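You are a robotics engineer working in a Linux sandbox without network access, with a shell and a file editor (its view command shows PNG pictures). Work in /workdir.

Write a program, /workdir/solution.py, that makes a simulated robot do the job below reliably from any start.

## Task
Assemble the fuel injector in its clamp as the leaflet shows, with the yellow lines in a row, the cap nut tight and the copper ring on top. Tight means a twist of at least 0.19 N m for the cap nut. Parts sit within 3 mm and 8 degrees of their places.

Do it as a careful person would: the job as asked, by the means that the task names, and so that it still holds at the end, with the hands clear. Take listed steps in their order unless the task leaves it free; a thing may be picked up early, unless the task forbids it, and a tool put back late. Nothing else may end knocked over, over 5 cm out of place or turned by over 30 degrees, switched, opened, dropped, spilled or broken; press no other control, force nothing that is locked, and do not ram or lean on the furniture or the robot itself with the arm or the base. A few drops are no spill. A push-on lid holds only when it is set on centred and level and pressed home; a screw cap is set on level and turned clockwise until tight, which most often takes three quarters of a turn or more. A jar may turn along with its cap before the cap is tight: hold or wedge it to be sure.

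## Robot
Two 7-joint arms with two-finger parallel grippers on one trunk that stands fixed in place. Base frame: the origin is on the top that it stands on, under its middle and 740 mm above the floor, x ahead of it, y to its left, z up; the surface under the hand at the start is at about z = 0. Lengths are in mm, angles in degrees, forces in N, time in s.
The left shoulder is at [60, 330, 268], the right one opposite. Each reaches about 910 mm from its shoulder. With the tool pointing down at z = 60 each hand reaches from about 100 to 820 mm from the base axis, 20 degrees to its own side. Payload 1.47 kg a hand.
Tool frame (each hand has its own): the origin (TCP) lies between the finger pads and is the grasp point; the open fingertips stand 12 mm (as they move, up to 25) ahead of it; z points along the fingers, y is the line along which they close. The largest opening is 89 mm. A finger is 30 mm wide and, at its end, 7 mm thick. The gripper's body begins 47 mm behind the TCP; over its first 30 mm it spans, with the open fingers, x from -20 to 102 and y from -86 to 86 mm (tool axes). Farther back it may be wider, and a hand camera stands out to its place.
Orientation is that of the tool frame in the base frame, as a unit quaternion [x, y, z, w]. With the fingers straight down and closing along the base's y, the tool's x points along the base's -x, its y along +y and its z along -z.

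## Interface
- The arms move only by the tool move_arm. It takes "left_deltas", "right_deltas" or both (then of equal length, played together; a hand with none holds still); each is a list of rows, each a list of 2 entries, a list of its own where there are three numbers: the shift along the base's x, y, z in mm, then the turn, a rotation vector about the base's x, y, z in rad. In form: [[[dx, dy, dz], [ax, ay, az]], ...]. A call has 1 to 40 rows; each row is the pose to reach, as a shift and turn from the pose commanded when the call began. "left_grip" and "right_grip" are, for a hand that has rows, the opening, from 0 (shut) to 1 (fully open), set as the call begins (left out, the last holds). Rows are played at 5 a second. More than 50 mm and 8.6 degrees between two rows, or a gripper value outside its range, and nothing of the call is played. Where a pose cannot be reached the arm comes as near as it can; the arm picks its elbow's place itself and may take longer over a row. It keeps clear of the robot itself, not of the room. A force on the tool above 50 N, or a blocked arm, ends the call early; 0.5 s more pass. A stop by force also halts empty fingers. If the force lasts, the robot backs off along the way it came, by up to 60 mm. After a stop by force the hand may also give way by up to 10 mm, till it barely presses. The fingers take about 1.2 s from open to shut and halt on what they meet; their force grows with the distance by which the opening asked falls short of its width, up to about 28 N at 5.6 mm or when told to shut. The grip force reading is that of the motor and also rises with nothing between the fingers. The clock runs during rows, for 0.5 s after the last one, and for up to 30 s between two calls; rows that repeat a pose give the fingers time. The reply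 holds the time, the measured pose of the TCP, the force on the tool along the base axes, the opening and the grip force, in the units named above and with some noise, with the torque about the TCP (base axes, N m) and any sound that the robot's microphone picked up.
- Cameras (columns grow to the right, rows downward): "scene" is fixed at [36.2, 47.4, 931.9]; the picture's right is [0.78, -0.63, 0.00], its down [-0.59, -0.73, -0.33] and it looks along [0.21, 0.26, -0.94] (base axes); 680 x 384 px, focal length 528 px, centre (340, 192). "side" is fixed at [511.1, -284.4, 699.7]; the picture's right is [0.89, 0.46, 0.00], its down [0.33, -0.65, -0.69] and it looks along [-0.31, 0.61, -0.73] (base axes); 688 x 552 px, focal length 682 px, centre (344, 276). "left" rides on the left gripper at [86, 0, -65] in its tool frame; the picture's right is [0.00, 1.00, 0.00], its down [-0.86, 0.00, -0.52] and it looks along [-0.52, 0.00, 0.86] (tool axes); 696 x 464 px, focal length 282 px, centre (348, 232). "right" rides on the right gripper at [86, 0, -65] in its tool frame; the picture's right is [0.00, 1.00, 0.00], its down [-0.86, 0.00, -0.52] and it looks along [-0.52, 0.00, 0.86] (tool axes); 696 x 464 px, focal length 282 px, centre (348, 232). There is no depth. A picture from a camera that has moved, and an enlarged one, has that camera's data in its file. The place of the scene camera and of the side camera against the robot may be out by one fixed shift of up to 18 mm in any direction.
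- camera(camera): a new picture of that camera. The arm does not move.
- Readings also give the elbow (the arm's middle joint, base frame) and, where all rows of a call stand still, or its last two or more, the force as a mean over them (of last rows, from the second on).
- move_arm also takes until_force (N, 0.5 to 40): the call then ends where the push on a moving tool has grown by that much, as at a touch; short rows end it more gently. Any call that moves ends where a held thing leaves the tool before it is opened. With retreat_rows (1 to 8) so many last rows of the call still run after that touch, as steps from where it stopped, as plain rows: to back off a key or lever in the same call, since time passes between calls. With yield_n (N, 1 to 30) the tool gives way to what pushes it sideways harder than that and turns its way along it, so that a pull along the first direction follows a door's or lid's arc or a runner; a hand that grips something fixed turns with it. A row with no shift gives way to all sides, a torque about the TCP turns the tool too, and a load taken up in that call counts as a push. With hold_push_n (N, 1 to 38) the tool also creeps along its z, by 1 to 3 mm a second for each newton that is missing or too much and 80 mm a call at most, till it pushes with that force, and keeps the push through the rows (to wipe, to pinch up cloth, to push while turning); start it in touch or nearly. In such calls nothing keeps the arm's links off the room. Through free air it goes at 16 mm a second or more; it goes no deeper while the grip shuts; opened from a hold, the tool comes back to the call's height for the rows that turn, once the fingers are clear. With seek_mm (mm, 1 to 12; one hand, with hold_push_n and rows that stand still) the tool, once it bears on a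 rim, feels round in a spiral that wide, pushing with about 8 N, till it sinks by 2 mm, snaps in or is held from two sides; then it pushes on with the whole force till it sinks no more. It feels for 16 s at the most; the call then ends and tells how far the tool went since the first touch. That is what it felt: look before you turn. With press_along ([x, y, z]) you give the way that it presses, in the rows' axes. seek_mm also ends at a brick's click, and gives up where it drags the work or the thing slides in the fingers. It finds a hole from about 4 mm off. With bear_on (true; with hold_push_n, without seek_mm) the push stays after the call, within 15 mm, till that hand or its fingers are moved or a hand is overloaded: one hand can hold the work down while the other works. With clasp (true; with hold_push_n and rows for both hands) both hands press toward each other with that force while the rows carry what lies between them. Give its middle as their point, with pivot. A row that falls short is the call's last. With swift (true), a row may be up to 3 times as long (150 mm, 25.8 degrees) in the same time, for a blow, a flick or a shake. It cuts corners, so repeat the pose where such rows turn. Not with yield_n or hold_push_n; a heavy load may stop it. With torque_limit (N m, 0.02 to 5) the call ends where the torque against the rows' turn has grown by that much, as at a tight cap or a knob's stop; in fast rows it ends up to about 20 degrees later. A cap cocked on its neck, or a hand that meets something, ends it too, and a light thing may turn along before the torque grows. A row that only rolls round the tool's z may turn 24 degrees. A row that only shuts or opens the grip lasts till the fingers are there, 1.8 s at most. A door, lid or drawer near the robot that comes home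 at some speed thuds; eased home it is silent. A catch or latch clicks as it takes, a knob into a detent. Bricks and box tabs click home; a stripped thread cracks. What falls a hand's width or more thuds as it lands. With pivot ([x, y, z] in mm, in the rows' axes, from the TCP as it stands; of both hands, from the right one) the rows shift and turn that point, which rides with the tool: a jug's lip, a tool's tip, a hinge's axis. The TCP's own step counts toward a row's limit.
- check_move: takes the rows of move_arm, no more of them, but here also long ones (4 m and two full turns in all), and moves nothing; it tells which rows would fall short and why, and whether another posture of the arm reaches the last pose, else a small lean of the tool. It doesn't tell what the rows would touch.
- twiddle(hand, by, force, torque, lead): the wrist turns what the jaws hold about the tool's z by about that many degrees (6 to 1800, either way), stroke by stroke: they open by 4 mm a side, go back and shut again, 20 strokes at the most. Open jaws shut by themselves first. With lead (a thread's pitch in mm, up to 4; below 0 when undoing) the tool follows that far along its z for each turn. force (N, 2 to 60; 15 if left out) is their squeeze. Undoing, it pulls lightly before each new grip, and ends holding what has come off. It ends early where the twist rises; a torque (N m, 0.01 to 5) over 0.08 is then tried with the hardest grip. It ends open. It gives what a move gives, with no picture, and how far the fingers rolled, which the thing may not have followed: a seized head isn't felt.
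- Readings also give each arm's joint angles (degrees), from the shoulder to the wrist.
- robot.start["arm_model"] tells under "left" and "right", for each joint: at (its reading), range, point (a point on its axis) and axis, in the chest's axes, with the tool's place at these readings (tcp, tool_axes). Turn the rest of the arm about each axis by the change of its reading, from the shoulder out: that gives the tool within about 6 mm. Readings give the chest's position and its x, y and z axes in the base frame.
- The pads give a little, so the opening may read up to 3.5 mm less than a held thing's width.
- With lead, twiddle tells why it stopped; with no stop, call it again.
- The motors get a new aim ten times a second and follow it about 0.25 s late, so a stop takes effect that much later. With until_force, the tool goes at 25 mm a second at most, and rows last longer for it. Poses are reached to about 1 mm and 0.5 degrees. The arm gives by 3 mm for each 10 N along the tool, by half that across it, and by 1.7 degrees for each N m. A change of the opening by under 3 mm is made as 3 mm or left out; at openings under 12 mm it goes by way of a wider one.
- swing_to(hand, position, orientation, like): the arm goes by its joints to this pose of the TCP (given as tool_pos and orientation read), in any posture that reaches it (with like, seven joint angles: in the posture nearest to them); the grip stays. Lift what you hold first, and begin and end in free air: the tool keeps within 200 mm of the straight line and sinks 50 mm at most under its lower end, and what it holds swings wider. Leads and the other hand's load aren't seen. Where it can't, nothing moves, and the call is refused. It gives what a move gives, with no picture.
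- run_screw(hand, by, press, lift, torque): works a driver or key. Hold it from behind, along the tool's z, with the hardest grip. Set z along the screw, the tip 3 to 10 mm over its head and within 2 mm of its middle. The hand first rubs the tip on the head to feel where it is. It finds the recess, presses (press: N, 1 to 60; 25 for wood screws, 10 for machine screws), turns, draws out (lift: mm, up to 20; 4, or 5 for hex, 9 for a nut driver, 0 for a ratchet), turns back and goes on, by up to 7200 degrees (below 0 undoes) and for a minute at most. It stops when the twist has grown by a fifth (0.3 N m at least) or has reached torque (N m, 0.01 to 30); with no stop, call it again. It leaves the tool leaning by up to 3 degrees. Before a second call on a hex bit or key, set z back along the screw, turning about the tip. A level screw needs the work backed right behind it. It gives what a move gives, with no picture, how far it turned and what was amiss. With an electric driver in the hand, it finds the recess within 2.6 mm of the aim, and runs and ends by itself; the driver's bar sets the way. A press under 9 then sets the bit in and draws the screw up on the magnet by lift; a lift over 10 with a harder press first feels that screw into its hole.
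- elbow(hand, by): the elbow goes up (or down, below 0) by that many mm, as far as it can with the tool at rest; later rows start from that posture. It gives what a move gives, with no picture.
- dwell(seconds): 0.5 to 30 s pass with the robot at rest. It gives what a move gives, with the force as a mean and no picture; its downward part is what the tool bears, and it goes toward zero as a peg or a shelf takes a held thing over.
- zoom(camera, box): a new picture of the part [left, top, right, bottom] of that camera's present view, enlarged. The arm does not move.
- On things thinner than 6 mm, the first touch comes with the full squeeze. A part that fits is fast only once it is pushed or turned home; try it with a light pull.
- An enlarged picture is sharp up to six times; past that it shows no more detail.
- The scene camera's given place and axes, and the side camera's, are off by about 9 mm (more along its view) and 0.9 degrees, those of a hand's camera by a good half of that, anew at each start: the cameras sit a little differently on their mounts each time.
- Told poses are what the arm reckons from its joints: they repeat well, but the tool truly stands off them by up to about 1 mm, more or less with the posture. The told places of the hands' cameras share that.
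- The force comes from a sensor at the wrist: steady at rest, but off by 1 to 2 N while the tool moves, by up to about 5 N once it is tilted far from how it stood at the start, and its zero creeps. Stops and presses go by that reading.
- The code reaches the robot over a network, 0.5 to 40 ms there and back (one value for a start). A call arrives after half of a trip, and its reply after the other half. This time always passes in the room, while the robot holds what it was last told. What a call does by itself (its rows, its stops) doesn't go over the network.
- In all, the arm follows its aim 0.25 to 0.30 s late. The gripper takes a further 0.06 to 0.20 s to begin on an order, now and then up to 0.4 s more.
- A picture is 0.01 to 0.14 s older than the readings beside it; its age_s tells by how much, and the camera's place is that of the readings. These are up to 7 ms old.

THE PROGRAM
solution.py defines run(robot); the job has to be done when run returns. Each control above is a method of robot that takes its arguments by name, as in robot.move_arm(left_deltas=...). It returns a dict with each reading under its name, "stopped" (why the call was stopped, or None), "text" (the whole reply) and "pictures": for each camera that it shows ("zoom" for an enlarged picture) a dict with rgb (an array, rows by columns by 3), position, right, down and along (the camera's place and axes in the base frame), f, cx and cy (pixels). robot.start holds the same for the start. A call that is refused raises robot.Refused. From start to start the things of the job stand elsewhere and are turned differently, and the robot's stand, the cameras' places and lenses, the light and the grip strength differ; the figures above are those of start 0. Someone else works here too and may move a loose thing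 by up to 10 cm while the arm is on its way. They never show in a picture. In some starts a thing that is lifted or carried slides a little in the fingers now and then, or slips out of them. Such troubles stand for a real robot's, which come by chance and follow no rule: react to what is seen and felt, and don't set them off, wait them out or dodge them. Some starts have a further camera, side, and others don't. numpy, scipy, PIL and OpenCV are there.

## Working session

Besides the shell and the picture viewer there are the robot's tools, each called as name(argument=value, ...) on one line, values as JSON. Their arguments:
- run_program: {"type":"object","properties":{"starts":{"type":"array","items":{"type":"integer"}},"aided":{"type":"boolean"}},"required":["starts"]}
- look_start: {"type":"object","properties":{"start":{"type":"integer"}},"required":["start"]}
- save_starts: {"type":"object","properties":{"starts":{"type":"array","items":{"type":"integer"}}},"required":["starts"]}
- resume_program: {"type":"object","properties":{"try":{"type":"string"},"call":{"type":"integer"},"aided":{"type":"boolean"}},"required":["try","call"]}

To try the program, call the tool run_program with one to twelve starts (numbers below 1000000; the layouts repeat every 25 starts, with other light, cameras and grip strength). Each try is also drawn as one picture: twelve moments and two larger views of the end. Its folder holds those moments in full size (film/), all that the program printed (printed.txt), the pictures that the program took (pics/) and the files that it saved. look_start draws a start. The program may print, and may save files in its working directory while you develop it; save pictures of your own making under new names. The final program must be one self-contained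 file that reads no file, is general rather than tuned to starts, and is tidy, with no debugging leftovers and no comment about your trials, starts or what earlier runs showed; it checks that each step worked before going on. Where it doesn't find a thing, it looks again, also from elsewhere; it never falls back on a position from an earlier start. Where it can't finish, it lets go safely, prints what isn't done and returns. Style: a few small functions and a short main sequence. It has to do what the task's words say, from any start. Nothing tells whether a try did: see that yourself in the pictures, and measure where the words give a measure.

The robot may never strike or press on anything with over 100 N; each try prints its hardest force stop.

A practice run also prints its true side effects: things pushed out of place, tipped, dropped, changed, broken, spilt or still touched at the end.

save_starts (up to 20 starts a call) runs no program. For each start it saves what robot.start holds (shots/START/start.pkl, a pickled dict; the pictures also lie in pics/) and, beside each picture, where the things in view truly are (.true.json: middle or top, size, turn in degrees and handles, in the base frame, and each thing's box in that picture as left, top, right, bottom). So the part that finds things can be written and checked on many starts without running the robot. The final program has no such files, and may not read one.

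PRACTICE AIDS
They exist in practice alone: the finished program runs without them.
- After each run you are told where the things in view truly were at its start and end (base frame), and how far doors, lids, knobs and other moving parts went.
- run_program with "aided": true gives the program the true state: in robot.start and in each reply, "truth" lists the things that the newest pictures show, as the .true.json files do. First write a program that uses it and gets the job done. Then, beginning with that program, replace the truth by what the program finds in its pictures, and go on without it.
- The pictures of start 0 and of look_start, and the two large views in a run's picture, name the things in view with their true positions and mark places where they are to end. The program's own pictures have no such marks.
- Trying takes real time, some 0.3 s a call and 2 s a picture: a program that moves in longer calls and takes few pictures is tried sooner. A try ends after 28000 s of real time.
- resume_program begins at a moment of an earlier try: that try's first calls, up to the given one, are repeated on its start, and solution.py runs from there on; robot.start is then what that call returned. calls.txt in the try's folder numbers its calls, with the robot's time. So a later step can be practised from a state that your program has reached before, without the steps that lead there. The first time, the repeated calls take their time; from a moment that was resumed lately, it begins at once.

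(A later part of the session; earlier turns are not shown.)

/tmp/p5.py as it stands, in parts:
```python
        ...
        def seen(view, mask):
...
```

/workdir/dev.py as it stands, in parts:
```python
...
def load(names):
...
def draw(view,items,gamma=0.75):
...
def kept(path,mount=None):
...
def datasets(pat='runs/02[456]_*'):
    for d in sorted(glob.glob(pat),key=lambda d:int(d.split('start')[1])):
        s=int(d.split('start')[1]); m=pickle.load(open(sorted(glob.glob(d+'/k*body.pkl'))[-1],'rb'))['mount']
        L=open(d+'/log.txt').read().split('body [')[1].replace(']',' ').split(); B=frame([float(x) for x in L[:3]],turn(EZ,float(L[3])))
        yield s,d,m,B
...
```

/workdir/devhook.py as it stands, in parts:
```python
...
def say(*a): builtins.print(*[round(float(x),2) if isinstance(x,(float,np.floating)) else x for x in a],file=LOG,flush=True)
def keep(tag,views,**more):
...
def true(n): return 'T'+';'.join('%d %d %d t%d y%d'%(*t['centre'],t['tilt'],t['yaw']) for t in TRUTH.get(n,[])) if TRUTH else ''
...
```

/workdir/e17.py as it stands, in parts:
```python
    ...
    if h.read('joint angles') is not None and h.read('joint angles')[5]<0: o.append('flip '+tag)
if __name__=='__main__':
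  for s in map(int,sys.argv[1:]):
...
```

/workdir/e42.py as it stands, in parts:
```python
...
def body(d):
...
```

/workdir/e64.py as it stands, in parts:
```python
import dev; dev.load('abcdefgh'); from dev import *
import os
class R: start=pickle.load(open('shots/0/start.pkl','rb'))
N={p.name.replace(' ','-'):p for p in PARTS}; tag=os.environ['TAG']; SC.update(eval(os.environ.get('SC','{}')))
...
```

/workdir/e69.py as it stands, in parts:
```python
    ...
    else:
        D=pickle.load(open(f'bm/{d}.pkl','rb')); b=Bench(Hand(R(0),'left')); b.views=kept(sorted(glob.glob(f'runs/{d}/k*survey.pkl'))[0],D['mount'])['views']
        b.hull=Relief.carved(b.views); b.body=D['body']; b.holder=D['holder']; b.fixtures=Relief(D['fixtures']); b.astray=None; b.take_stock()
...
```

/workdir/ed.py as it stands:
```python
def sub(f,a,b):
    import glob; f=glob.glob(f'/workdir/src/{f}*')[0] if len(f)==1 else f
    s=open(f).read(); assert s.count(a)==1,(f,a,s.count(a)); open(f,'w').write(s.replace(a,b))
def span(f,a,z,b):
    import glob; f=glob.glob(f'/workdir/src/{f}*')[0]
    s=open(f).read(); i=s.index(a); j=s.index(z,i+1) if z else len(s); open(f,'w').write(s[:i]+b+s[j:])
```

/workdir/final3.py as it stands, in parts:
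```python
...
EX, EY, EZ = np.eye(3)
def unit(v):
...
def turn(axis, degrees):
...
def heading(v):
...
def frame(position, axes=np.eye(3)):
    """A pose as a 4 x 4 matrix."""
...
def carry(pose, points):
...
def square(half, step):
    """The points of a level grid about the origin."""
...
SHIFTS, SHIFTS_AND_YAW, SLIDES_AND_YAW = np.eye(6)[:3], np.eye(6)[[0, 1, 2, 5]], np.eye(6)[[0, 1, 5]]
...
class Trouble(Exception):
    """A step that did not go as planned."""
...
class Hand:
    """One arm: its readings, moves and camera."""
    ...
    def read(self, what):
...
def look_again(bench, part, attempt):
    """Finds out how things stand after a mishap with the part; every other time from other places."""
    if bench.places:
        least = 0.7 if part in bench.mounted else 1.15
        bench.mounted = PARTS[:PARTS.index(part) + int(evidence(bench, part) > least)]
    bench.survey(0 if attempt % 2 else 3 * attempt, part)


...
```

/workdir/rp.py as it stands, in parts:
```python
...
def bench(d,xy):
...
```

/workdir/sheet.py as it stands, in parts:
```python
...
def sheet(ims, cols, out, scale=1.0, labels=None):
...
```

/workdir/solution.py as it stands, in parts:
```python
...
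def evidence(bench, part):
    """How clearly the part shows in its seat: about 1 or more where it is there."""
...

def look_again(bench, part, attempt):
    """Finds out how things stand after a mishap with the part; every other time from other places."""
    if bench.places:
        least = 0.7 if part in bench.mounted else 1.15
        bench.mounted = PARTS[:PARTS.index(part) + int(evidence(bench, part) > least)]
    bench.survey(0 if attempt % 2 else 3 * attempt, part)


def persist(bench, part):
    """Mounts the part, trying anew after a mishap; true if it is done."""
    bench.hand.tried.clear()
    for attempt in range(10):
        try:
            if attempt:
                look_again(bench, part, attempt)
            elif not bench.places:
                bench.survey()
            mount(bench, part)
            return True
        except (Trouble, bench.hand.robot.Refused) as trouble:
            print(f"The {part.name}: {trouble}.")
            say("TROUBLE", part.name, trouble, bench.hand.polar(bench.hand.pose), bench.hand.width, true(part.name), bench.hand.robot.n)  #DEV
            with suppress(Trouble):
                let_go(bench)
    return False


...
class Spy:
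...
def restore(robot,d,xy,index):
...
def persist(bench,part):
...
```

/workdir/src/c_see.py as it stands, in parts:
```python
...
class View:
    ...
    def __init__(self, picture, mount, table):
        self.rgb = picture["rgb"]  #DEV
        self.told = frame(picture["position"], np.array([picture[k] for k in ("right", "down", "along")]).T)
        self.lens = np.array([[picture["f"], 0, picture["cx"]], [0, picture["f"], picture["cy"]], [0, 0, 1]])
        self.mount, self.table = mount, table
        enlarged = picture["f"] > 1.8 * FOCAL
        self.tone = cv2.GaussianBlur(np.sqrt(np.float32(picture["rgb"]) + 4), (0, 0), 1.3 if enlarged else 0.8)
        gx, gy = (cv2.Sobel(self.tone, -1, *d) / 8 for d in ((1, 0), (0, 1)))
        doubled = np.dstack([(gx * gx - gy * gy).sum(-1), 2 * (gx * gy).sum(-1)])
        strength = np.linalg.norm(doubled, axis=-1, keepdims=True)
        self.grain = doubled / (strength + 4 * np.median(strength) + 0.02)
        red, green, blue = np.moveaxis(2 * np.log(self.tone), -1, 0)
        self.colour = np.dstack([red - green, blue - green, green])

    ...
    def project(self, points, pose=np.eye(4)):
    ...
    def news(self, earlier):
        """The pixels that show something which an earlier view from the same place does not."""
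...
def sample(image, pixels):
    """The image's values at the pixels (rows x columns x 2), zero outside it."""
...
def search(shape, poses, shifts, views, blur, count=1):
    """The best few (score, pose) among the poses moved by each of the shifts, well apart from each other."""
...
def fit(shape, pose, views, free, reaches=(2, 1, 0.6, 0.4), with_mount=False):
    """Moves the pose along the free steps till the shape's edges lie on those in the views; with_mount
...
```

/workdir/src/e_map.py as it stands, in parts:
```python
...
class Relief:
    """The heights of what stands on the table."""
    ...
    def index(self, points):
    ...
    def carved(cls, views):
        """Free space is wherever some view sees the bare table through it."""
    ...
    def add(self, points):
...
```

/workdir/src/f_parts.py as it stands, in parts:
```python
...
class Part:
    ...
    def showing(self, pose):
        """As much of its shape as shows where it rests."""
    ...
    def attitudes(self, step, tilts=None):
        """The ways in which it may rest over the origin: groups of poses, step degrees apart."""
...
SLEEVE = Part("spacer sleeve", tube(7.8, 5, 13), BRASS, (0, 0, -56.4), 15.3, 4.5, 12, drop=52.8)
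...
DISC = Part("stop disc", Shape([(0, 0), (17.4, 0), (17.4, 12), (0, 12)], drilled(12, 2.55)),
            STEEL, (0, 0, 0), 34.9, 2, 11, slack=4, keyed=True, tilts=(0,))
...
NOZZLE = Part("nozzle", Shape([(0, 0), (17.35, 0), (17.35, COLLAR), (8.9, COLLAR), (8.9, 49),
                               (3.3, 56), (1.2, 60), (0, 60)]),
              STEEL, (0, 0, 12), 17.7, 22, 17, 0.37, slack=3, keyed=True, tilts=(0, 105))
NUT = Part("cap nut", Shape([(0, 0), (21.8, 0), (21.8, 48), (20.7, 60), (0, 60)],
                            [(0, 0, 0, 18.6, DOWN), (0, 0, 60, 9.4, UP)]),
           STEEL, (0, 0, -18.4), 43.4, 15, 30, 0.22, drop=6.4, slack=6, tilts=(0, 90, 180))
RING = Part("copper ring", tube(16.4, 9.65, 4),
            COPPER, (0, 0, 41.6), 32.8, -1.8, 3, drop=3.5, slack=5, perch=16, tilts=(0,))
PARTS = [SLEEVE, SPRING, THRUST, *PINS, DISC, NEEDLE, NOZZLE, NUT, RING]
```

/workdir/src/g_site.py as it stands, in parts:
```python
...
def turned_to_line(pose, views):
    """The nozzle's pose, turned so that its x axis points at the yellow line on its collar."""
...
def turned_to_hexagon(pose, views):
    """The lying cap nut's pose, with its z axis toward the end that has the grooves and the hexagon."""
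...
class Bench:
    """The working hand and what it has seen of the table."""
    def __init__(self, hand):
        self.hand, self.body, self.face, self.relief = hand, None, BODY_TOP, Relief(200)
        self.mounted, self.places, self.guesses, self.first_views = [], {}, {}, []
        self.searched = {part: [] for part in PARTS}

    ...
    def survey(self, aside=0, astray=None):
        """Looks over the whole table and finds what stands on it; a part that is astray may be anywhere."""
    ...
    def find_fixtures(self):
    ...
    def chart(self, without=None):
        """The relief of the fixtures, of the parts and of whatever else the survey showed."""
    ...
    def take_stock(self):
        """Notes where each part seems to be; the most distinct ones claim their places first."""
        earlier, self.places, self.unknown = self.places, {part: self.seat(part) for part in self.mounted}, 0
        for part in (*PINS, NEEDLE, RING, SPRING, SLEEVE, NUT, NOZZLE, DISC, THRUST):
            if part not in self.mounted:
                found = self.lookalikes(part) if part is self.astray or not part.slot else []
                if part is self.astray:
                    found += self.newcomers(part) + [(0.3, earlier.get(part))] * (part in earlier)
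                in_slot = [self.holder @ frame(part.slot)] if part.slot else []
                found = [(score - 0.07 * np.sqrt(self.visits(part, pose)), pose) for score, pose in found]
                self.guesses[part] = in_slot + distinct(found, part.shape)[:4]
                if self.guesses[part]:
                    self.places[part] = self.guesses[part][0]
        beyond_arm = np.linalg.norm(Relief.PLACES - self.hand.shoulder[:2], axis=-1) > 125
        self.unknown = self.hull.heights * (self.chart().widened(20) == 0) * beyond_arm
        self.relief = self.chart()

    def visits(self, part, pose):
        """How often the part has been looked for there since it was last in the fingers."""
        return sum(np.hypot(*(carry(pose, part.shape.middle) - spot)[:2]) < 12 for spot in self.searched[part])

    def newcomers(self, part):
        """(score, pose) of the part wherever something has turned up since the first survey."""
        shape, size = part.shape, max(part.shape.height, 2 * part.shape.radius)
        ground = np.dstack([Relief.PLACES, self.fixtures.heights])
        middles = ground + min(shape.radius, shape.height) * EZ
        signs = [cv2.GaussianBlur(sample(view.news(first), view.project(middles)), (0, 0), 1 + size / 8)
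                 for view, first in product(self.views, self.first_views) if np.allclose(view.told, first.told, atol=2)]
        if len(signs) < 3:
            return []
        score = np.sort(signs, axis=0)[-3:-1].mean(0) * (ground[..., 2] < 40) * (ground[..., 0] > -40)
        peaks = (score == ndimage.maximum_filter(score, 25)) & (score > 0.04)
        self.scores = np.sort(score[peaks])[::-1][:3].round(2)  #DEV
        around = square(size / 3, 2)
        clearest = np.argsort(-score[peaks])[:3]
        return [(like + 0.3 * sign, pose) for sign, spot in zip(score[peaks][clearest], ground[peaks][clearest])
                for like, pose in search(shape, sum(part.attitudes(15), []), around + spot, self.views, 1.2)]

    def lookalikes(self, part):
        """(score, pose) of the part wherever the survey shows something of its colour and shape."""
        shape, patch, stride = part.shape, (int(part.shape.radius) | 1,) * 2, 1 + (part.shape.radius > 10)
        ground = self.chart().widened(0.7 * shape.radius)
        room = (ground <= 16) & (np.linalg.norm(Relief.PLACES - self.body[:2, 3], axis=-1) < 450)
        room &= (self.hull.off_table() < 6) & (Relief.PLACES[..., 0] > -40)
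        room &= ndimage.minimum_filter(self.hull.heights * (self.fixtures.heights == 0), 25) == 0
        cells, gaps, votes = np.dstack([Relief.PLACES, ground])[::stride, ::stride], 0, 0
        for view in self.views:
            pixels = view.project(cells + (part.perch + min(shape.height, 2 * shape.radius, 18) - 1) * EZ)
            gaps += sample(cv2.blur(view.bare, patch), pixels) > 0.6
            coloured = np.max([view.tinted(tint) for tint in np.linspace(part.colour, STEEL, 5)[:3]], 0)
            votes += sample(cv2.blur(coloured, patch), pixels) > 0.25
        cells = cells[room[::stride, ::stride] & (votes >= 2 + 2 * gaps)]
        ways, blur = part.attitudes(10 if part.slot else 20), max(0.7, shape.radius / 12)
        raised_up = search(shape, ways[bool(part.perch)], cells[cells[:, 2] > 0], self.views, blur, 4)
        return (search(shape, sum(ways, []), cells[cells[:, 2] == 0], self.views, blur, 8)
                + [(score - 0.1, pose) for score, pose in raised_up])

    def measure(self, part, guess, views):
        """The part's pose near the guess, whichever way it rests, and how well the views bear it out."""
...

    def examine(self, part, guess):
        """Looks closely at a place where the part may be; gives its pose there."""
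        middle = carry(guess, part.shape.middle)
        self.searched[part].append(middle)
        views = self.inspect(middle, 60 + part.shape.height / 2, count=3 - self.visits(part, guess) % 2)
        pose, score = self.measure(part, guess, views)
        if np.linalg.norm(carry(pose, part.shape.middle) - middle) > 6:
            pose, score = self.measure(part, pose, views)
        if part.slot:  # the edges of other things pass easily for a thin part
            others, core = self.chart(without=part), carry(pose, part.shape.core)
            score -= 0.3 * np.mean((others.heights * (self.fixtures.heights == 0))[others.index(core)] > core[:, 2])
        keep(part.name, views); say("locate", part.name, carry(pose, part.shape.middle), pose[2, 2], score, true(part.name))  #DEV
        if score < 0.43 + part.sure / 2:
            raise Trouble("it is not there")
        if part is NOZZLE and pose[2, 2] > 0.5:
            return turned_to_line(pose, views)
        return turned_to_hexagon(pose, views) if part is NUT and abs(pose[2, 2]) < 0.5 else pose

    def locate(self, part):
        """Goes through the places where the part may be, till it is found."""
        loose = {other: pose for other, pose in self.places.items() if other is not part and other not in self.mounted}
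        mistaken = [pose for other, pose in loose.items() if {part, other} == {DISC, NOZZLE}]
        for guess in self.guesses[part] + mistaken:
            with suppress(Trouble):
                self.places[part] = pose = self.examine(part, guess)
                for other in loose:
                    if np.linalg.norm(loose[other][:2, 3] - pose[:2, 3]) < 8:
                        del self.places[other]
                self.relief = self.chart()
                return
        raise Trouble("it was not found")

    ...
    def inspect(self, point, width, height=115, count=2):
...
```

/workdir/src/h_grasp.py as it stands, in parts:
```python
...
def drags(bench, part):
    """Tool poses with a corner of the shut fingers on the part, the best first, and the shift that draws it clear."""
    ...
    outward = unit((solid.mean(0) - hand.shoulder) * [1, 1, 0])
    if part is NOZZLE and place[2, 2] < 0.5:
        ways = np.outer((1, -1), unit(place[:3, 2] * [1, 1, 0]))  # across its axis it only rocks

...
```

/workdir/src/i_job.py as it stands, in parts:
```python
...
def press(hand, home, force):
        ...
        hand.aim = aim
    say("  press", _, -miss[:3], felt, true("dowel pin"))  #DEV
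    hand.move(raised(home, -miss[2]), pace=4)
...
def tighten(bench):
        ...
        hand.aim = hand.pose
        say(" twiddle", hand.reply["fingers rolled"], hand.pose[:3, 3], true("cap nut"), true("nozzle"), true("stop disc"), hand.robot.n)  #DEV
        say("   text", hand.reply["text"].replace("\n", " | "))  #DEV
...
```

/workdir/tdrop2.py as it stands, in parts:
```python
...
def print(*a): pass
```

View /workdir/v/a.png

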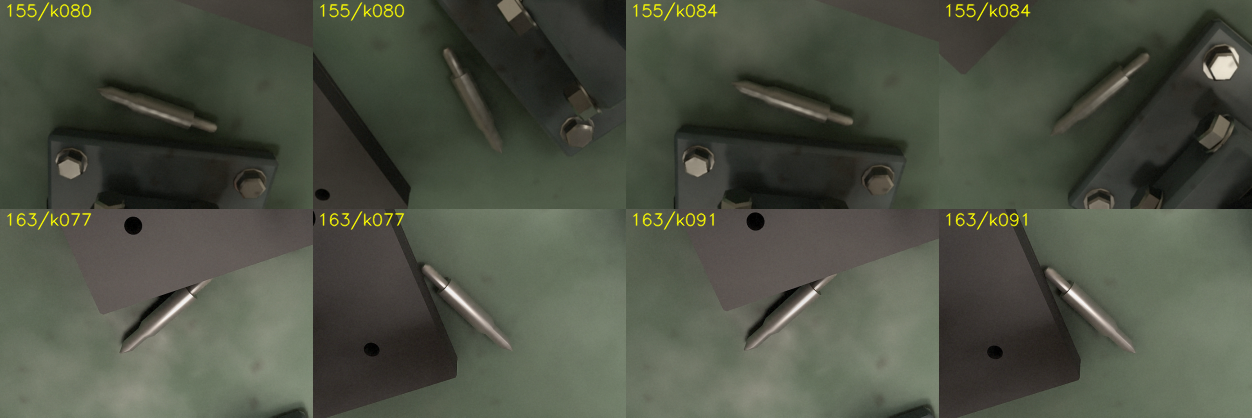

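```bash
cd /workdir && cat > e72.py <<'E'
import dev; dev.load('abcdefgh'); from dev import *
class R: start=pickle.load(open('shots/0/start.pkl','rb'))
import os; os.makedirs('bm/news',exist_ok=True)
def base(d):
    L=[l for l in open(d+'/log.txt').read().split('\n') if l.startswith('body [')][-1][6:].replace(']',' ').split(); B=frame([float(x) for x in L[:3]],turn(EZ,float(L[3])))
    m=pickle.load(open(sorted(glob.glob(d+'/k*body.pkl'))[-1],'rb'))['mount']; F=sorted(glob.glob(d+'/k*survey.pkl'))
    b=Bench(Hand(R,'left')); b.first_views=b.views=kept(F[0],m)['views']; b.hull=Relief.carved(b.views); b.body=B; b.find_fixtures(); return b,F[1:]
if __name__=='__main__':
  for d in sys.argv[1:]:
    self,F=base(d); seen=set(); o=[]
    for f in F:
        k=pickle.load(open(f,'rb')); part=PARTS[k['part']] if k.get('part') is not None else None
        if part is None or not np.allclose(k['views'][3]['position'],self.first_views[3].told[:3,3],atol=2): continue
        slots=[carry(self.holder,p.slot) for p in PARTS if p.slot]
        T=[t for t in k['truth'].get(part.name,[]) if t['centre'][2]<60 and min(np.hypot(*(s-t['centre'])[:2]) for s in slots)>3]
        if not T or (part,*T[0]['centre']) in seen: continue
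        seen.add((part,*T[0]['centre'])); self.views=kept(f)['views']
        shape, size = part.shape, max(part.shape.height, 2 * part.shape.radius)
        ground = np.dstack([Relief.PLACES, self.fixtures.heights]); middles = ground + min(shape.radius, shape.height) * EZ
        signs = [cv2.GaussianBlur(sample(view.news(first), view.project(middles)), (0, 0), 1 + size / 8) for view, first in product(self.views, self.first_views) if np.allclose(view.told, first.told, atol=2)]
        score = np.sort(signs, axis=0)[-3:-1].mean(0) * (ground[..., 2] < 40) * (ground[..., 0] > -40)
        dist=np.linalg.norm(Relief.PLACES-T[0]['centre'][:2],axis=-1); peaks=(score == ndimage.maximum_filter(score, 25))&(dist>20); s=score[dist<8].max()
        o.append('%s%d:%d#%d'%(part.name[-3:],T[0]['centre'][2],100*s,(score[peaks]>s).sum()))
    print(d[-3:],*o)
E
time ./par e72.py runs/062_* runs/060_*; awk '/DROP copper ring/{f=1} f' runs/062_start151/log.txt | grep -v "^ set" | tr -s ' ' | cut -c1-130
```

```text
155 pin15:18#0 isc6:82#0 dle4:23#0 dle4:25#0
163 ece8:65#0 pin15:28#0 isc6:50#0 dle4:28#0
172 ece7:39#0 pin18:19#0 isc6:84#0 isc18:83#0 dle20:18#0 zle30:0#11 zle30:62#0 nut22:65#0 ing2:68#0
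Traceback most recent call last:
 File "/workdir/e72.py", line 22, in <module>
 dist=np.linalg.normRelief.PLACES-T[0]['centre'][:2],axis=-1; peaks=score == ndimage.maximum_filterscore, 25&dist>20; s=score[dist<8].max
 ~~~~~~~~~~~~~~~~~^^
 return umr_maximuma, axis, None, out, keepdims, initial, where
ValueError: zero-size array to reduction operation maximum which has no identity
151 ece8:80#0 pin18:21#2 pin18:27#0 pin15:5#0 isc6:83#0 dle26:20#0 zle30:28#0 zle30:61#0 nut30:91#0 ing2:55#1 ing2:57#0 ing2:78#0
159 ece7:64#0 ece8:76#0 ece8:74#0 isc6:82#0 dle20:18#1 zle30:56#1 zle30:47#1 nut22:72#0 ing12:49#0
169 ece7:61#1 pin18:23#1 isc6:85#1 isc6:84#1 dle31:0#32 zle18:77#0 zle14:77#0 nut27:72#0 ing2:75#0
128 eve7:89#0 ing8:0#38 ece12:59#0 pin15:22#0 isc6:82#0 dle36:6#0 zle14:69#0 zle14:78#0 ing2:84#0
139 eve8:74#0 ing8:63#0 ece7:47#0 ece7:79#0 pin31:14#1 pin15:4#2 isc6:0#26 dle26:15#0 zle14:75#0 zle30:62#0 zle13:68#0 nut22:91#0 nut22:92#0 nut22:92#0 nut22:92#0 nut22:92#0 ing2:71#1
144 eve7:83#0 ing16:67#0 ece12:53#0 pin2:20#1 pin31:11#2 isc6:0#9 dle11:31#0 zle14:61#0 zle14:67#1 zle13:67#1 zle13:66#1 nut22:82#1 nut22:82#1 ing5:64#1
DROP copper ring [251.5 220.1 39.2] [284.2 242.7 131.4] T283 245 2 t0 y-79 1554
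TROUBLE copper ring test drop [-19.5 242.6 144.6 -7.8 0.2 0.2] 36.0 T283 245 2 t0 y-79 1554
locate copper ring [283.4 245.4 2. ] 1.0 1.73 T283 245 2 t0 y-79
 hover 0.82 [-0.4 -1. ] [-21.1 239.1 29.4 -83.9 -27. 0. ] [ 6.4 -27. 0. ] 75.95
 STOP 1609 move_arm stopped in row 1 (left hand): the held thing left the tool; the commanded pose is now the measured one
TROUBLE copper ring it is not held properly [-21.3 240.4 32.6 -83.8 -26.7 -0.1] 0.0 T287 246 2 t0 y-77 1609
locate copper ring [285.7 246.9 2. ] 1.0 1.84 T286 247 2 t0 y-77
 hover 0.9 [-0.1 0.2] [-21.4 252.2 25.4 156.4 -0. 0. ] [-9.1 -0. 0. ] 63.74
TROUBLE copper ring the fingers met something on the way down [-21.4 252.6 29. 156.4 -0. 0.1] 39.6 T286 247 2 t0 y-77 1665
locate copper ring [461. 98.6 24.2] 0.37 0.75 T286 247 2 t0 y-77
 SHORT 1716 [-0. -0.2 3.3 0. 0. 0. ] [-33. 438. 65. 33. 55. 0.] [ 41. 8. 4. 150. -119. 42. 156.]
 DRAGGED [-27. -7.2 0. ] [-30.3 457.7 63.8 30.3 55. 0. ] [-27.3 -7.2 -1.9] T286 247 2 t0 y-77
TROUBLE copper ring the fingers could not get round it [-33. 438.3 61.9 32.8 55. 0.1] 0.0 T286 247 2 t0 y-77 1717
locate copper ring [285.8 246.8 2. ] 1.0 1.74 T286 247 2 t0 y-77
 hover 0.9 [-0.3 0.4] [-21.3 251.2 25.4 156.3 -0. 0. ] [22.6 -0. 0. ] 60.51
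TROUBLE copper ring the fingers met something on the way down [-21.2 250.9 29.1 156. -0.1 -0. ] 39.6 T286 247 2 t0 y-77 1769
locate copper ring [285.6 246.8 2. ] 1.0 1.8 T286 247 2 t0 y-77
 hover 0.9 [ 0.1 -0.6] [-20.6 241. 29.4 -69.4 -27. 0. ] [ -8.5 -27. 0. ] 66.87
 gripped 32.0 [ 0.4 0. 0.4 -0. -0.1 -0. ] [0.5, -1.3, 1.8] 1828
 SOUND 1832 thud
DROP copper ring [285.6 245.4 29.4] [307. 305.5 247.8] T421 296 2 t0 y-99 1834
TROUBLE copper ring test drop [ -5.1 247. 254.4 -30.3 -26.5 2.9] 37.0 T421 296 2 t0 y-99 1834
locate copper ring [421.5 295.8 2. ] 1.0 1.67 T421 296 2 t0 y-99
 hover 0.87 [-0.5 -0. ] [ -5.5 354.2 25.4 -174.5 -0. 0. ] [20.5 -0. 0. ] 36.11
 gripped 32.3 [-0.3 -0. 0.2 -0. -0.5 -0. ] [0.0, -0.6, 0.6] 1885
 SLID 1890 copper ring [ 15. 2.3 157.7] tilt -2 z 182.6
 SOUND 1890 thud
 STOP 1890 swing_to stopped (left hand): the held thing left the tool; the commanded pose is now the measured one
 POSTURE 1890 [ 7. -36. -5. 153. -1. 63. -57.] [9.7, -30.2, -7.2, 152.5, -1.8, 57.6, -80.5]
TROUBLE copper ring it slipped out of the fingers [ -3.4 305. 182.6 -81.5 1.9 -0.4] 0.0 T362 299 2 t0 y21 1890
locate copper ring [362.4 299. 2. ] 1.0 1.78 T362 299 2 t0 y21
 hover 0.88 [ 0.4 -0.2] [ -5.9 304. 25.4 -9.1 -0. 0. ] [-23.6 -0. 0. ] 13.82
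 gripped 32.7 [-0.3 -0. -0. -0. 0.1 -0. ] [-0.3, -0.6, 0.8] 1940
 entry [269. 328.6 179.1] T269 328 179 t0 y12 1947
 peck [-0.1 0.1 0.1] T269 329 148 t0 y12
RESULT copper ring True
real 4440.46 1959
real	2m24.112s
user	3m48.568s
sys	0m3.058s
```

```bash
cd /workdir && python - <<'E'
from ed import *
span('g','    def visits','    def lookalikes','''    def visits(self, part, pose):
        """How often the part has been looked for there in vain since it was last in the fingers."""
        return sum(np.hypot(*(carry(pose, part.shape.middle) - spot)[:2]) < 12 for spot in self.searched[part])

    def newcomers(self, part):
        """(score, pose) of the part wherever something has turned up since the first survey."""
        shape, size = part.shape, max(part.shape.height, 2 * part.shape.radius)
        ground = np.dstack([Relief.PLACES, self.fixtures.heights])
        middles = ground + min(shape.radius, shape.height) * EZ
        signs = [cv2.GaussianBlur(sample(view.news(first), view.project(middles)), (0, 0), 1 + size / 8)
                 for view, first in product(self.views, self.first_views) if np.allclose(view.told, first.told, atol=2)]
        if len(signs) >= 3:
            self.novelty = np.sort(signs, axis=0)[-3:-1].mean(0) * (ground[..., 2] < 40) * (ground[..., 0] > -40)
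        peaks = (self.novelty == ndimage.maximum_filter(self.novelty, 25)) & (self.novelty > 0.03)
        clearest = sorted(zip(self.novelty[peaks], ground[peaks]), key=lambda peak: -peak[0])[:4]
        return [(like + 0.4 * np.sqrt(sign), pose) for sign, spot in clearest for like, pose in
                search(shape, sum(part.attitudes(15), []), square(size / 3, 2) + spot, self.views, 1.2)]

''')
span('g','    def examine','    def locate','''    def odds(self, part, pose):
        """What the place adds to a match's score: more where something is new. The edges of other things pass
        easily for a thin part, and printed ones for a round one."""
        core, others = carry(pose, part.shape.core), self.chart(without=part)
        odds = min(0.2, 1.5 * self.novelty[others.index(core)].max()) * (part is self.astray)
        if part.slot and part.showing(pose) is part.shape:
            within = (others.heights * (self.fixtures.heights == 0))[others.index(core)] > core[:, 2]
            return odds - 0.07 - 0.3 * within.mean()
        return odds / 2 - 0.25 * (part in (SLEEVE, DISC, RING))

    def examine(self, part, guess):
        """Looks closely at a place where the part may be, every other time from other sides; gives its pose there."""
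        middle = carry(guess, part.shape.middle)
        views = self.inspect(middle, 60 + part.shape.height / 2, count=2 + self.visits(part, guess) % 2)
        pose, score = self.measure(part, guess, views)
        if np.linalg.norm(carry(pose, part.shape.middle) - middle) > 6:
            pose, score = self.measure(part, pose, views)
        keep(part.name, views); say("locate", part.name, carry(pose, part.shape.middle), pose[2, 2], score, self.odds(part, pose), true(part.name))  #DEV
        if score + self.odds(part, pose) < 0.43 + part.sure / 2:
            raise Trouble("it is not there")
        if part is NOZZLE and pose[2, 2] > 0.5:
            return turned_to_line(pose, views)
        return turned_to_hexagon(pose, views) if part is NUT and abs(pose[2, 2]) < 0.5 else pose

''')
sub('g','''                self.relief = self.chart()
                return
        raise Trouble("it was not found")''','''                self.relief = self.chart()
                return
            self.searched[part].append(carry(guess, part.shape.middle))
        raise Trouble("it was not found")''')
sub('g','self.searched = {part: [] for part in PARTS}','self.searched, self.novelty = {part: [] for part in PARTS}, np.zeros(Relief.CELLS)')
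sub('j','every other time from other places','every third time from other places')
sub('j','0 if attempt % 2 else 3 * attempt','0 if attempt % 3 else 2 * attempt')
sub('h','''    if part is NOZZLE and place[2, 2] < 0.5:
        ways = np.outer((1, -1), unit(place[:3, 2] * [1, 1, 0]))  # across its axis it only rocks''','''    if (part is NOZZLE or part.slot) and abs(place[2, 2]) < 0.5:
        ways = np.outer((1, -1), unit(place[:3, 2] * [1, 1, 0]))  # across its axis it only rolls a little''')
E
f(){ awk "/$2/{n++} n>=$3" runs/062_start$1/log.txt | awk '{print} /RESULT/{exit}' | grep -v "^ set" | tr -s ' ' | sed 's/dowel pin//; s/stop disc//' ; }
for a in "151 DROP.dowel 1" "151 DROP.dowel 2" "155 DROP.dowel 3" "163 DROP.dowel 3" "169 DROP.dowel 3" "172 DROP.dowel 3"; do f $a | grep "DROP\|locate\|hover" | sed 's/DROP.*\] T/D/; s/ T.*//; s/locate//; s/\(hover [^ ]*\).*/\1/' | head -4 | tr '\n' ' '; echo; done; f 169 DROP.stop 2 | cut -c1-110 | awk '!/peck/ || n++%5==0'
```

```text
D294 530 19 t0 y-87;317 463 18 t90 y-102 251   [297.8 485.8 19.2] 1.0 0.41   [316.9 463.7 18.5] 0.0 0.91  hover 0.0 
D304 448 15 t1 y-59;266 316 105 t179 y-88 498   [294.1 535.7 19.2] 1.0 0.42   [258.1 227.5 14.6] 0.95 0.27   [375.4 341.8 14.5] 0.93 0.4 
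D202 486 15 t1 y-109;170 391 105 t1 y-147 470   [181.1 603.7 19.2] 1.0 0.38   [153.4 289.7 15. ] 1.0 0.41   [240.7 203.6 14.4] 0.93 0.22 
D404 355 15 t1 y-139;344 241 105 t0 y-116 402   [422.8 463.9 19.2] 1.0 0.38   [168. 166.5 14.6] 0.94 0.28   [201.2 335.9 12.3] 0.76 0.31 
D276 470 18 t90 y-50;283 303 105 t0 y-171 450   [292.9 503.5 19.2] 1.0 0.56   [174.1 384. 2.5] 0.0 0.38   [284.4 -37.5 14. ] 0.89 0.16 
D289 403 18 t90 y-148;289 276 105 t1 y-113 398   [275.7 455.8 19.2] 1.0 0.39   [371.8 195.6 14.6] 0.94 0.26   [408.5 40. 15. ] 1.0 0.23 
DROP  [282. 221. 27.] [282. 221. 58.] T282 232 6 t0 y-58 766
TROUBLE  test drop [-25. 250.1 82.7 -67.1 0.1 0.1] 40.0 T282 232 6 t0 y-58 766
 lean [ 0. -0.2 0.2] 0.6 T285 327 105 t179 y161;283 303 105 t0 y-171
 lean [0.4 0.2 0.6] 0.59 T285 327 105 t179 y161;283 303 105 t0 y-171
locate  [281.5 231.6 6. ] 1.0 1.72 T282 232 6 t0 y-58
 hover 0.92 [-0.1 0.6] [-25.5 248.3 27. -47.6 -0. 0. ] [-102.5 -0. 0. ] 14.28
 gripped 34.8 [-0.2 -0. 0. -0. 0.1 0. ] [-0.7, 0.2, 0.4] 823
 SLID 829  [ 0.1 -0.1 4.1] tilt 5 z 152.1
 entry [288. 315.1 131.2] T288 315 127 t5 y-97 831
 peck [ 0.4 -0.6 13.5] T289 315 116 t4 y-97
 SLID 841  [-0. -0.3 -0. ] tilt 0 z 151.1
 peck [ 0.9 -0.7 20.6] T289 314 124 t1 y-97
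TROUBLE  it would not go in [-25.6 248.1 55.7 -47.8 0.1 -0.1] 42.9 T282 232 6 t0 y-62 867
 lean [-0.6 0.8 0.4] 0.6 T285 328 105 t176 y161;283 304 105 t3 y-171
 lean [1. 1. 0.7] 0.6 T285 328 105 t176 y161;283 304 105 t3 y-171
 pinch T285 327 105 t178 y161;283 304 105 t3 y-171
 pinch T285 327 105 t179 y160;283 304 105 t3 y-171
 touch [ 0.2 -0.1 -0.8] [-0.6, 0.1, 0.3] -0.0
 excess 0.2
locate  [280.9 231.6 6. ] 1.0 1.44 T282 232 6 t0 y-62
 hover 0.95 [ 0.2 -0.1] [-25.2 242.3 27. -82. -0. 0. ] [-133.8 -0. 0. ] 18.61
 gripped 34.8 [-0.2 -0. 0. 0. -0.1 0. ] [-0.5, 0.3, 0.3] 951
 entry [288.3 315.2 131. ] T289 315 130 t0 y-89 961
 peck [ 0.7 0.1 20.1] T289 315 126 t3 y-88
 peck [ 0.3 -1.5 20.6] T289 314 126 t1 y-88
 SLID 986  [-0.7 -0.2 0.3] tilt 6 z 147.3
 SLID 989  [-0. 0.5 0.1] tilt 2 z 148.4
TROUBLE  it would not go in [-25.3 242.3 53. -81.7 -0.1 -0.1] 42.9 T281 231 6 t0 y-55 1000
 lean [-0.9 1. 0.2] 0.61 T285 327 105 t176 y160;283 304 105 t3 y-171
 pinch T285 327 105 t176 y160;283 303 105 t2 y-170
 pinch T285 327 105 t176 y160;283 303 105 t2 y-170
 touch [-0.2 -0. -0.9] [-0.9, 0.0, 0.2] -0.0
 excess 0.1
 lean [1.1 0.4 0.5] 0.6 T285 327 105 t176 y160;283 303 105 t2 y-170
 pinch T285 327 105 t177 y160;283 303 105 t2 y-170
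 pinch T285 327 105 t179 y160;283 303 105 t2 y-170
 touch [ 0.2 -0. -1. ] [-0.9, -0.2, 0.0] -0.0
 excess 0.0
locate  [280.5 231.4 6. ] 1.0 1.76 T281 231 6 t0 y-55
 hover 0.93 [0.5 0.2] [-26.2 241.6 27. -88.4 -0. 0. ] [-148.5 -0. 0. ] 22.73
 gripped 34.4 [-0.1 0. 0. -0. -0.1 -0. ] [-1.1, 0.1, -0.6] 1112
 entry [288.4 315. 130.9] T288 315 131 t0 y-94 1120
 peck [-0.2 0.3 17.7] T288 315 124 t1 y-94
RESULT  True
```

```bash
cd /workdir && cat > e73.py <<'E'
from e72 import *
b,F=base('runs/062_start169'); b.astray=DISC; ims=[]
for f in sorted(glob.glob('runs/062_start169/k*stop-disc.pkl'))[2:]:
    k=kept(f); V=k['views']; t=k['truth']['stop disc'][0]
    pose,sc=b.measure(DISC,frame(np.multiply(t['centre'],[1,1,0])),V); print(f[-18:],pose[:3,3],heading(pose[:3,0])+90,t['centre'],t['yaw'],b.fits,[ (np.round(p[:2,3],1),round(heading(p[:3,0])+90,1),round(s,2)) for v in V for p,s in [fit(DISC.shape,pose,[v],SLIDES_AND_YAW)]])
    if len(ims)<4: ims+=[draw(v,[(DISC.shape,pose)])[100:364,200:500] for v in V]
H=sorted(glob.glob('runs/062_start151/k*.pkl')); i=[n for n,f in enumerate(H) if 'dowel' in f][2]; print(H[i:i+2]); ims+=[cv2.resize(draw(v,[]),(300,200)) for f in H[i:i+2] for v in kept(f)['views']]
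sheet(ims,4,'v/a.png',1)
E
python e73.py; grep -A3 -m1 "hover 0.0" runs/062_start151/log.txt | cut -c1-160
```

```text
k068_stop-disc.pkl [281.5  231.56   0.  ] -58.14779905297189 [282.0, 232.0, 6.0] -58.0 [np.float64(1.74), np.float64(1.52), np.float64(1.51)] [(array([281.4, 231.3]), np.float64(-58.2), 0.97), (array([281.2, 232.1]), np.float64(-58.1), 0.9)]
k074_stop-disc.pkl [280.86 231.61   0.  ] -62.16311154885051 [282.0, 232.0, 6.0] -62.0 [np.float64(1.44), np.float64(1.33), np.float64(1.32)] [(array([281.2, 231.4]), np.float64(-62.1), 0.96), (array([280.7, 231.8]), np.float64(-62.2), 0.91)]
k080_stop-disc.pkl [280.55 231.41   0.  ] -54.624583569734426 [281.0, 231.0, 6.0] -55.0 [np.float64(1.76), np.float64(1.6), np.float64(1.17)] [(array([280.4, 231.2]), np.float64(-54.6), 0.96), (array([280.3, 231.8]), np.float64(-54.7), 0.88)]
['runs/062_start151/k030_dowel-pin.pkl', 'runs/062_start151/k031_hover.pkl']
 hover 0.0 [0. 0.] [ 25.7 300.9  41.3 -37.9  -0.    0. ] [-71.2  90.    0. ] 39.37
TROUBLE dowel pin it is no longer where it was [ 25.7 301.1  58.7 -37.9   0.2   0.1] 16.5 T294 530 19 t0 y-87;334 519 18 t90 y-96 306
 set 0.27 [ 0.2 -0.2  1.1] [0.1 0.1] T294 530 19 t0 y-87;334 519 18 t90 y-96 316
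locate dowel pin [303.  479.4  19.2] 1.0 0.46 T294 530 19 t0 y-87;334 519 18 t90 y-96
```

View /workdir/v/a.png

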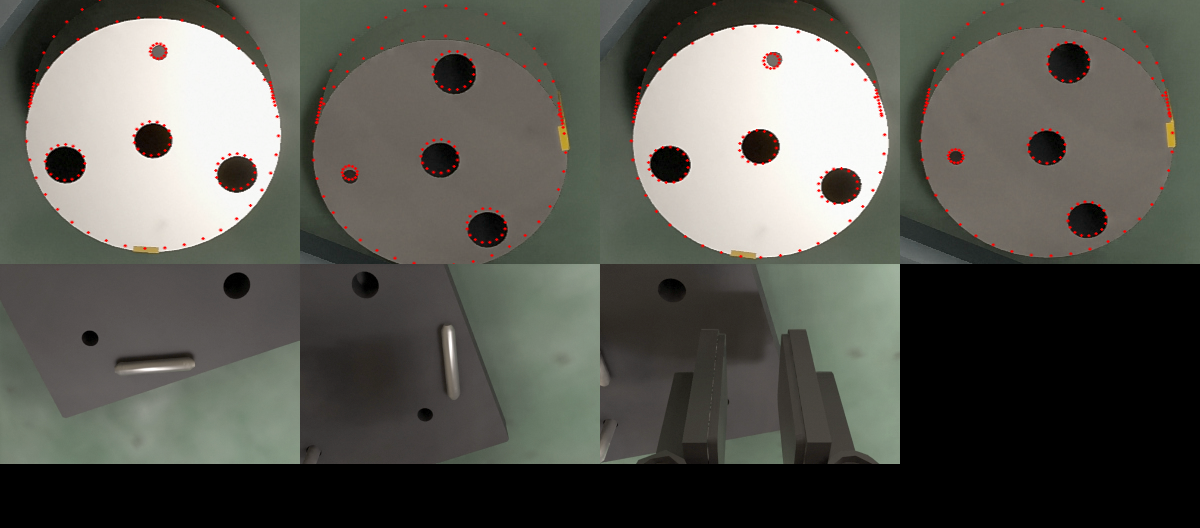

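```bash
cd /workdir && python - <<'E'
from ed import *
span('j','def look_again','def persist','''def look_again(bench, part, attempt):
    """Finds out how things stand after a mishap with the part; after looks in vain, now and then from other places."""
    in_vain = bench.searched[part] or not bench.places
    if bench.places:
        least = 0.7 if part in bench.mounted else 1.15
        bench.mounted = PARTS[:PARTS.index(part) + int(evidence(bench, part) > least)]
    bench.survey(2 * attempt if in_vain and attempt % 3 == 2 else 0, part)


''')
E
cat > tres3.py <<'E'
def run(robot):
    robot=Spy(robot); d,xy,i=CASE
    b=restore(robot,d,xy,i); say('RESULT',persist(b,PARTS[i]))
def print(*a): pass
E
./mk tres3.py; echo "CASE='062_start155',(173,403),6" >> solution.py
```

```text
(no output)
```

resume_program(try="062_start155", call=890, aided=true)

```text
start 155: the program ran to its end; ended at 2492 s after 600 calls; force stops 0; side effects: none; picture: runs/063_start155/film.png
truly, at the start (base frame, mm): spacer sleeve middle [75.0, 696.0, 7.0], turned -85.0 degrees; spring middle [57.0, 435.0, 16.0], turned 147.0 degrees; thrust piece middle [258.0, 457.0, 10.0], turned 166.0 degrees; dowel pin middle [177.0, 601.0, 19.0], turned -97.0 degrees; dowel pin middle [171.0, 551.0, 19.0], turned -97.0 degrees; stop disc middle [333.0, 237.0, 6.0], turned -160.0 degrees; nozzle needle middle [183.0, 650.0, 31.0], turned -97.0 degrees; nozzle middle [155.0, 279.0, 30.0], turned -86.0 degrees; copper ring middle [247.0, 199.0, 18.0], turned -104.0 degrees; cap nut middle [123.0, 43.0, 22.0], turned 48.0 degrees; corroded disc middle [339.0, -35.0, 37.0], turned -85.0 degrees; valve bonnet middle [226.0, -4.0, 23.0], turned -85.0 degrees; ring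 peg middle [247.0, 199.0, 11.0], turned -104.0 degrees; new disc middle [227.0, -139.0, 37.0], turned -85.0 degrees; parts holder middle [205.0, 597.0, 14.0], turned -97.0 degrees; valve leaflet middle [523.0, -291.0, 133.0], turned -85.0 degrees
truly, at the end (base frame, mm): spacer sleeve middle [173.0, 404.0, 51.0], turned 85.0 degrees; spring middle [173.0, 403.0, 73.0], turned 115.0 degrees; thrust piece middle [173.0, 403.0, 90.0], turned -90.0 degrees; dowel pin middle [168.0, 415.0, 105.0], turned 167.0 degrees; dowel pin middle [170.0, 391.0, 105.0], turned -147.0 degrees; stop disc middle [173.0, 403.0, 106.0], turned -85.0 degrees; nozzle needle middle [141.0, 473.0, 4.0], turned -103.0 degrees; nozzle middle [155.0, 279.0, 30.0], turned -86.0 degrees; copper ring middle [247.0, 199.0, 18.0], turned -104.0 degrees; cap nut middle [123.0, 43.0, 22.0], turned 48.0 degrees; parts holder middle [204.0, 598.0, 14.0], turned -97.0 degrees; injector leaflet middle [403.0, 534.0, 133.0], turned -82.0 degrees; ring peg middle [247.0, 199.0, 11.0], turned -104.0 degrees; valve leaflet middle [523.0, -291.0, 133.0], turned -85.0 degrees; scrap tray middle [267.0, -517.0, 15.0], turned -85.0 degrees; new disc middle [227.0, -139.0, 37.0], turned -85.0 degrees
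```

```bash
cd /workdir && grep -v "^ set\|30.9\] 1.0" runs/063_start155/log.txt | tr -s ' ' | sed 's/nozzle needle//; s/the fingers could not get round it/ROUND/' | cut -c1-130 | head -40
```

```text
restored 0.99
TROUBLE  it was not found [ 52.4 270.7 146.1 45.1 -0. 0. ] 88.8 T162 478 4 t90 y-98 33
locate  [162.3 478. 4. ] 0.0 0.78 0.11 T162 478 4 t90 y-98
 DRAGGED [27.7 -4.2 -0. ] [ 57.5 190.7 31.1 -77.5 35. -25. ] [27.3 -4.3 -0.4] T166 475 4 t90 y-98
TROUBLE  ROUND [ 50.3 203.3 30.7 -70.4 35.1 -25. ] 0.0 T166 475 4 t90 y-98 95
locate  [176.2 467.9 4. ] 0.0 0.43 0.13 T166 475 4 t90 y-98
locate  [166.2 475.4 4. ] 0.0 0.92 0.13 T166 475 4 t90 y-98
 DRAGGED [-27.7 4.2 0. ] [ 54.6 182.7 33.7 65.4 -35. 0. ] [-28. 4.5 0.2] T158 477 5 t95 y-105
TROUBLE  ROUND [ 63.1 172. 33.9 56.9 -34.9 0.1] 0.0 T158 477 5 t95 y-105 164
locate  [158.2 473.8 4. ] 0.0 0.9 0.13 T158 473 4 t90 y-101
 DRAGGED [-27.5 5.1 0. ] [ 58.1 184.6 30.8 -138.1 55. 0. ] [-27.8 5.7 1. ] T157 474 4 t90 y-97
TROUBLE  ROUND [ 66.7 176.8 31.8 -146.8 54.8 -0.1] 0.0 T157 474 4 t90 y-97 227
locate  [156.9 474.2 4. ] 0.0 0.94 0.13 T157 474 4 t90 y-97
 DRAGGED [-27.8 3.4 0. ] [ 56.9 175.2 33.7 83.1 -35. 0. ] [-28.1 3.9 -0.7] T155 475 4 t90 y-97
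TROUBLE  ROUND [ 65.9 165.1 33. 74.2 -35.2 0.1] 0.0 T155 475 4 t90 y-97 289
locate  [155.2 474.7 4. ] 0.0 0.96 0.13 T155 475 4 t90 y-97
 DRAGGED [-27.8 3.3 0. ] [ 57.3 175.9 33.7 -117.3 35. 0. ] [-27.7 3. -0.3] T147 475 5 t96 y-98
TROUBLE  ROUND [ 66. 165.4 33.4 -125.7 35.1 -0. ] 0.0 T147 475 5 t96 y-98 351
locate  [146.4 471.8 4. ] 0.0 0.99 0.13 T146 472 4 t90 y-104
 SHORT 410 [-0.3 0.2 3.1 0. 0. 0. ] [ 69. 161. 36. 71. -35. 0.] [-94. -13. -3. 171. 29. 52. 19.]
 DRAGGED [-27.2 6.8 0. ] [ 59.4 166.7 33.7 80.6 -35. 0. ] [-26.6 6.9 -1.1] T145 472 4 t90 y-104
TROUBLE  ROUND [ 68.8 161.2 32.6 71.2 -35.1 0. ] 0.0 T145 472 4 t90 y-104 411
locate  [145.2 471.8 4. ] 0.0 0.99 0.13 T145 472 4 t90 y-104
 SHORT 474 [-0.8 0.1 3.1 0. 0. 0. ] [ 73. 160. 34. -93. 55. 0.] [-121. 6. 3. 163. 38. 64. -172.]
 DRAGGED [-27.1 6.9 0. ] [ 63. 164.2 30.8 -83. 55. 0. ] [-26.7 6.8 -0.4] T144 472 4 t90 y-103
TROUBLE  ROUND [ 72.6 160.4 30.4 -92.7 55. 0.1] 0.0 T144 472 4 t90 y-103 475
locate  [144.2 471.8 4. ] 0.0 0.85 0.13 T144 472 4 t90 y-103
 SHORT 532 [ 0. 0.1 3.2 -0.1 -0.1 -0.2] [ 73. 163. 34. -113. 55. -0.] [-101. 10. -6. 156. 29. 68. -173.]
 DRAGGED [-27.3 6.4 0. ] [ 63.1 167.5 30.8 -103.1 55. -0. ] [-27.2 6.5 -0.5] T142 473 4 t90 y-103
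TROUBLE  ROUND [ 72.8 163.2 30.3 -112.7 54.9 -0.1] 0.0 T142 473 4 t90 y-103 533
locate  [141.9 473.3 4. ] 0.0 0.89 0.13 T142 473 4 t90 y-103
 SHORT 597 [ 0.3 -0.1 3. -0.1 -0.1 -0. ] [ 74. 160. 33. -94. 55. -0.] [-122. 6. 2. 163. 37. 64. -172.]
 DRAGGED [-27.3 6.3 0. ] [ 64.2 163.2 30.8 -84.2 55. 0. ] [-27.4 6.6 -0.5] T141 473 4 t90 y-103
TROUBLE  ROUND [ 74.2 159.7 30.3 -94.1 54.8 0.1] 0.0 T141 473 4 t90 y-103 598
RESULT False
```

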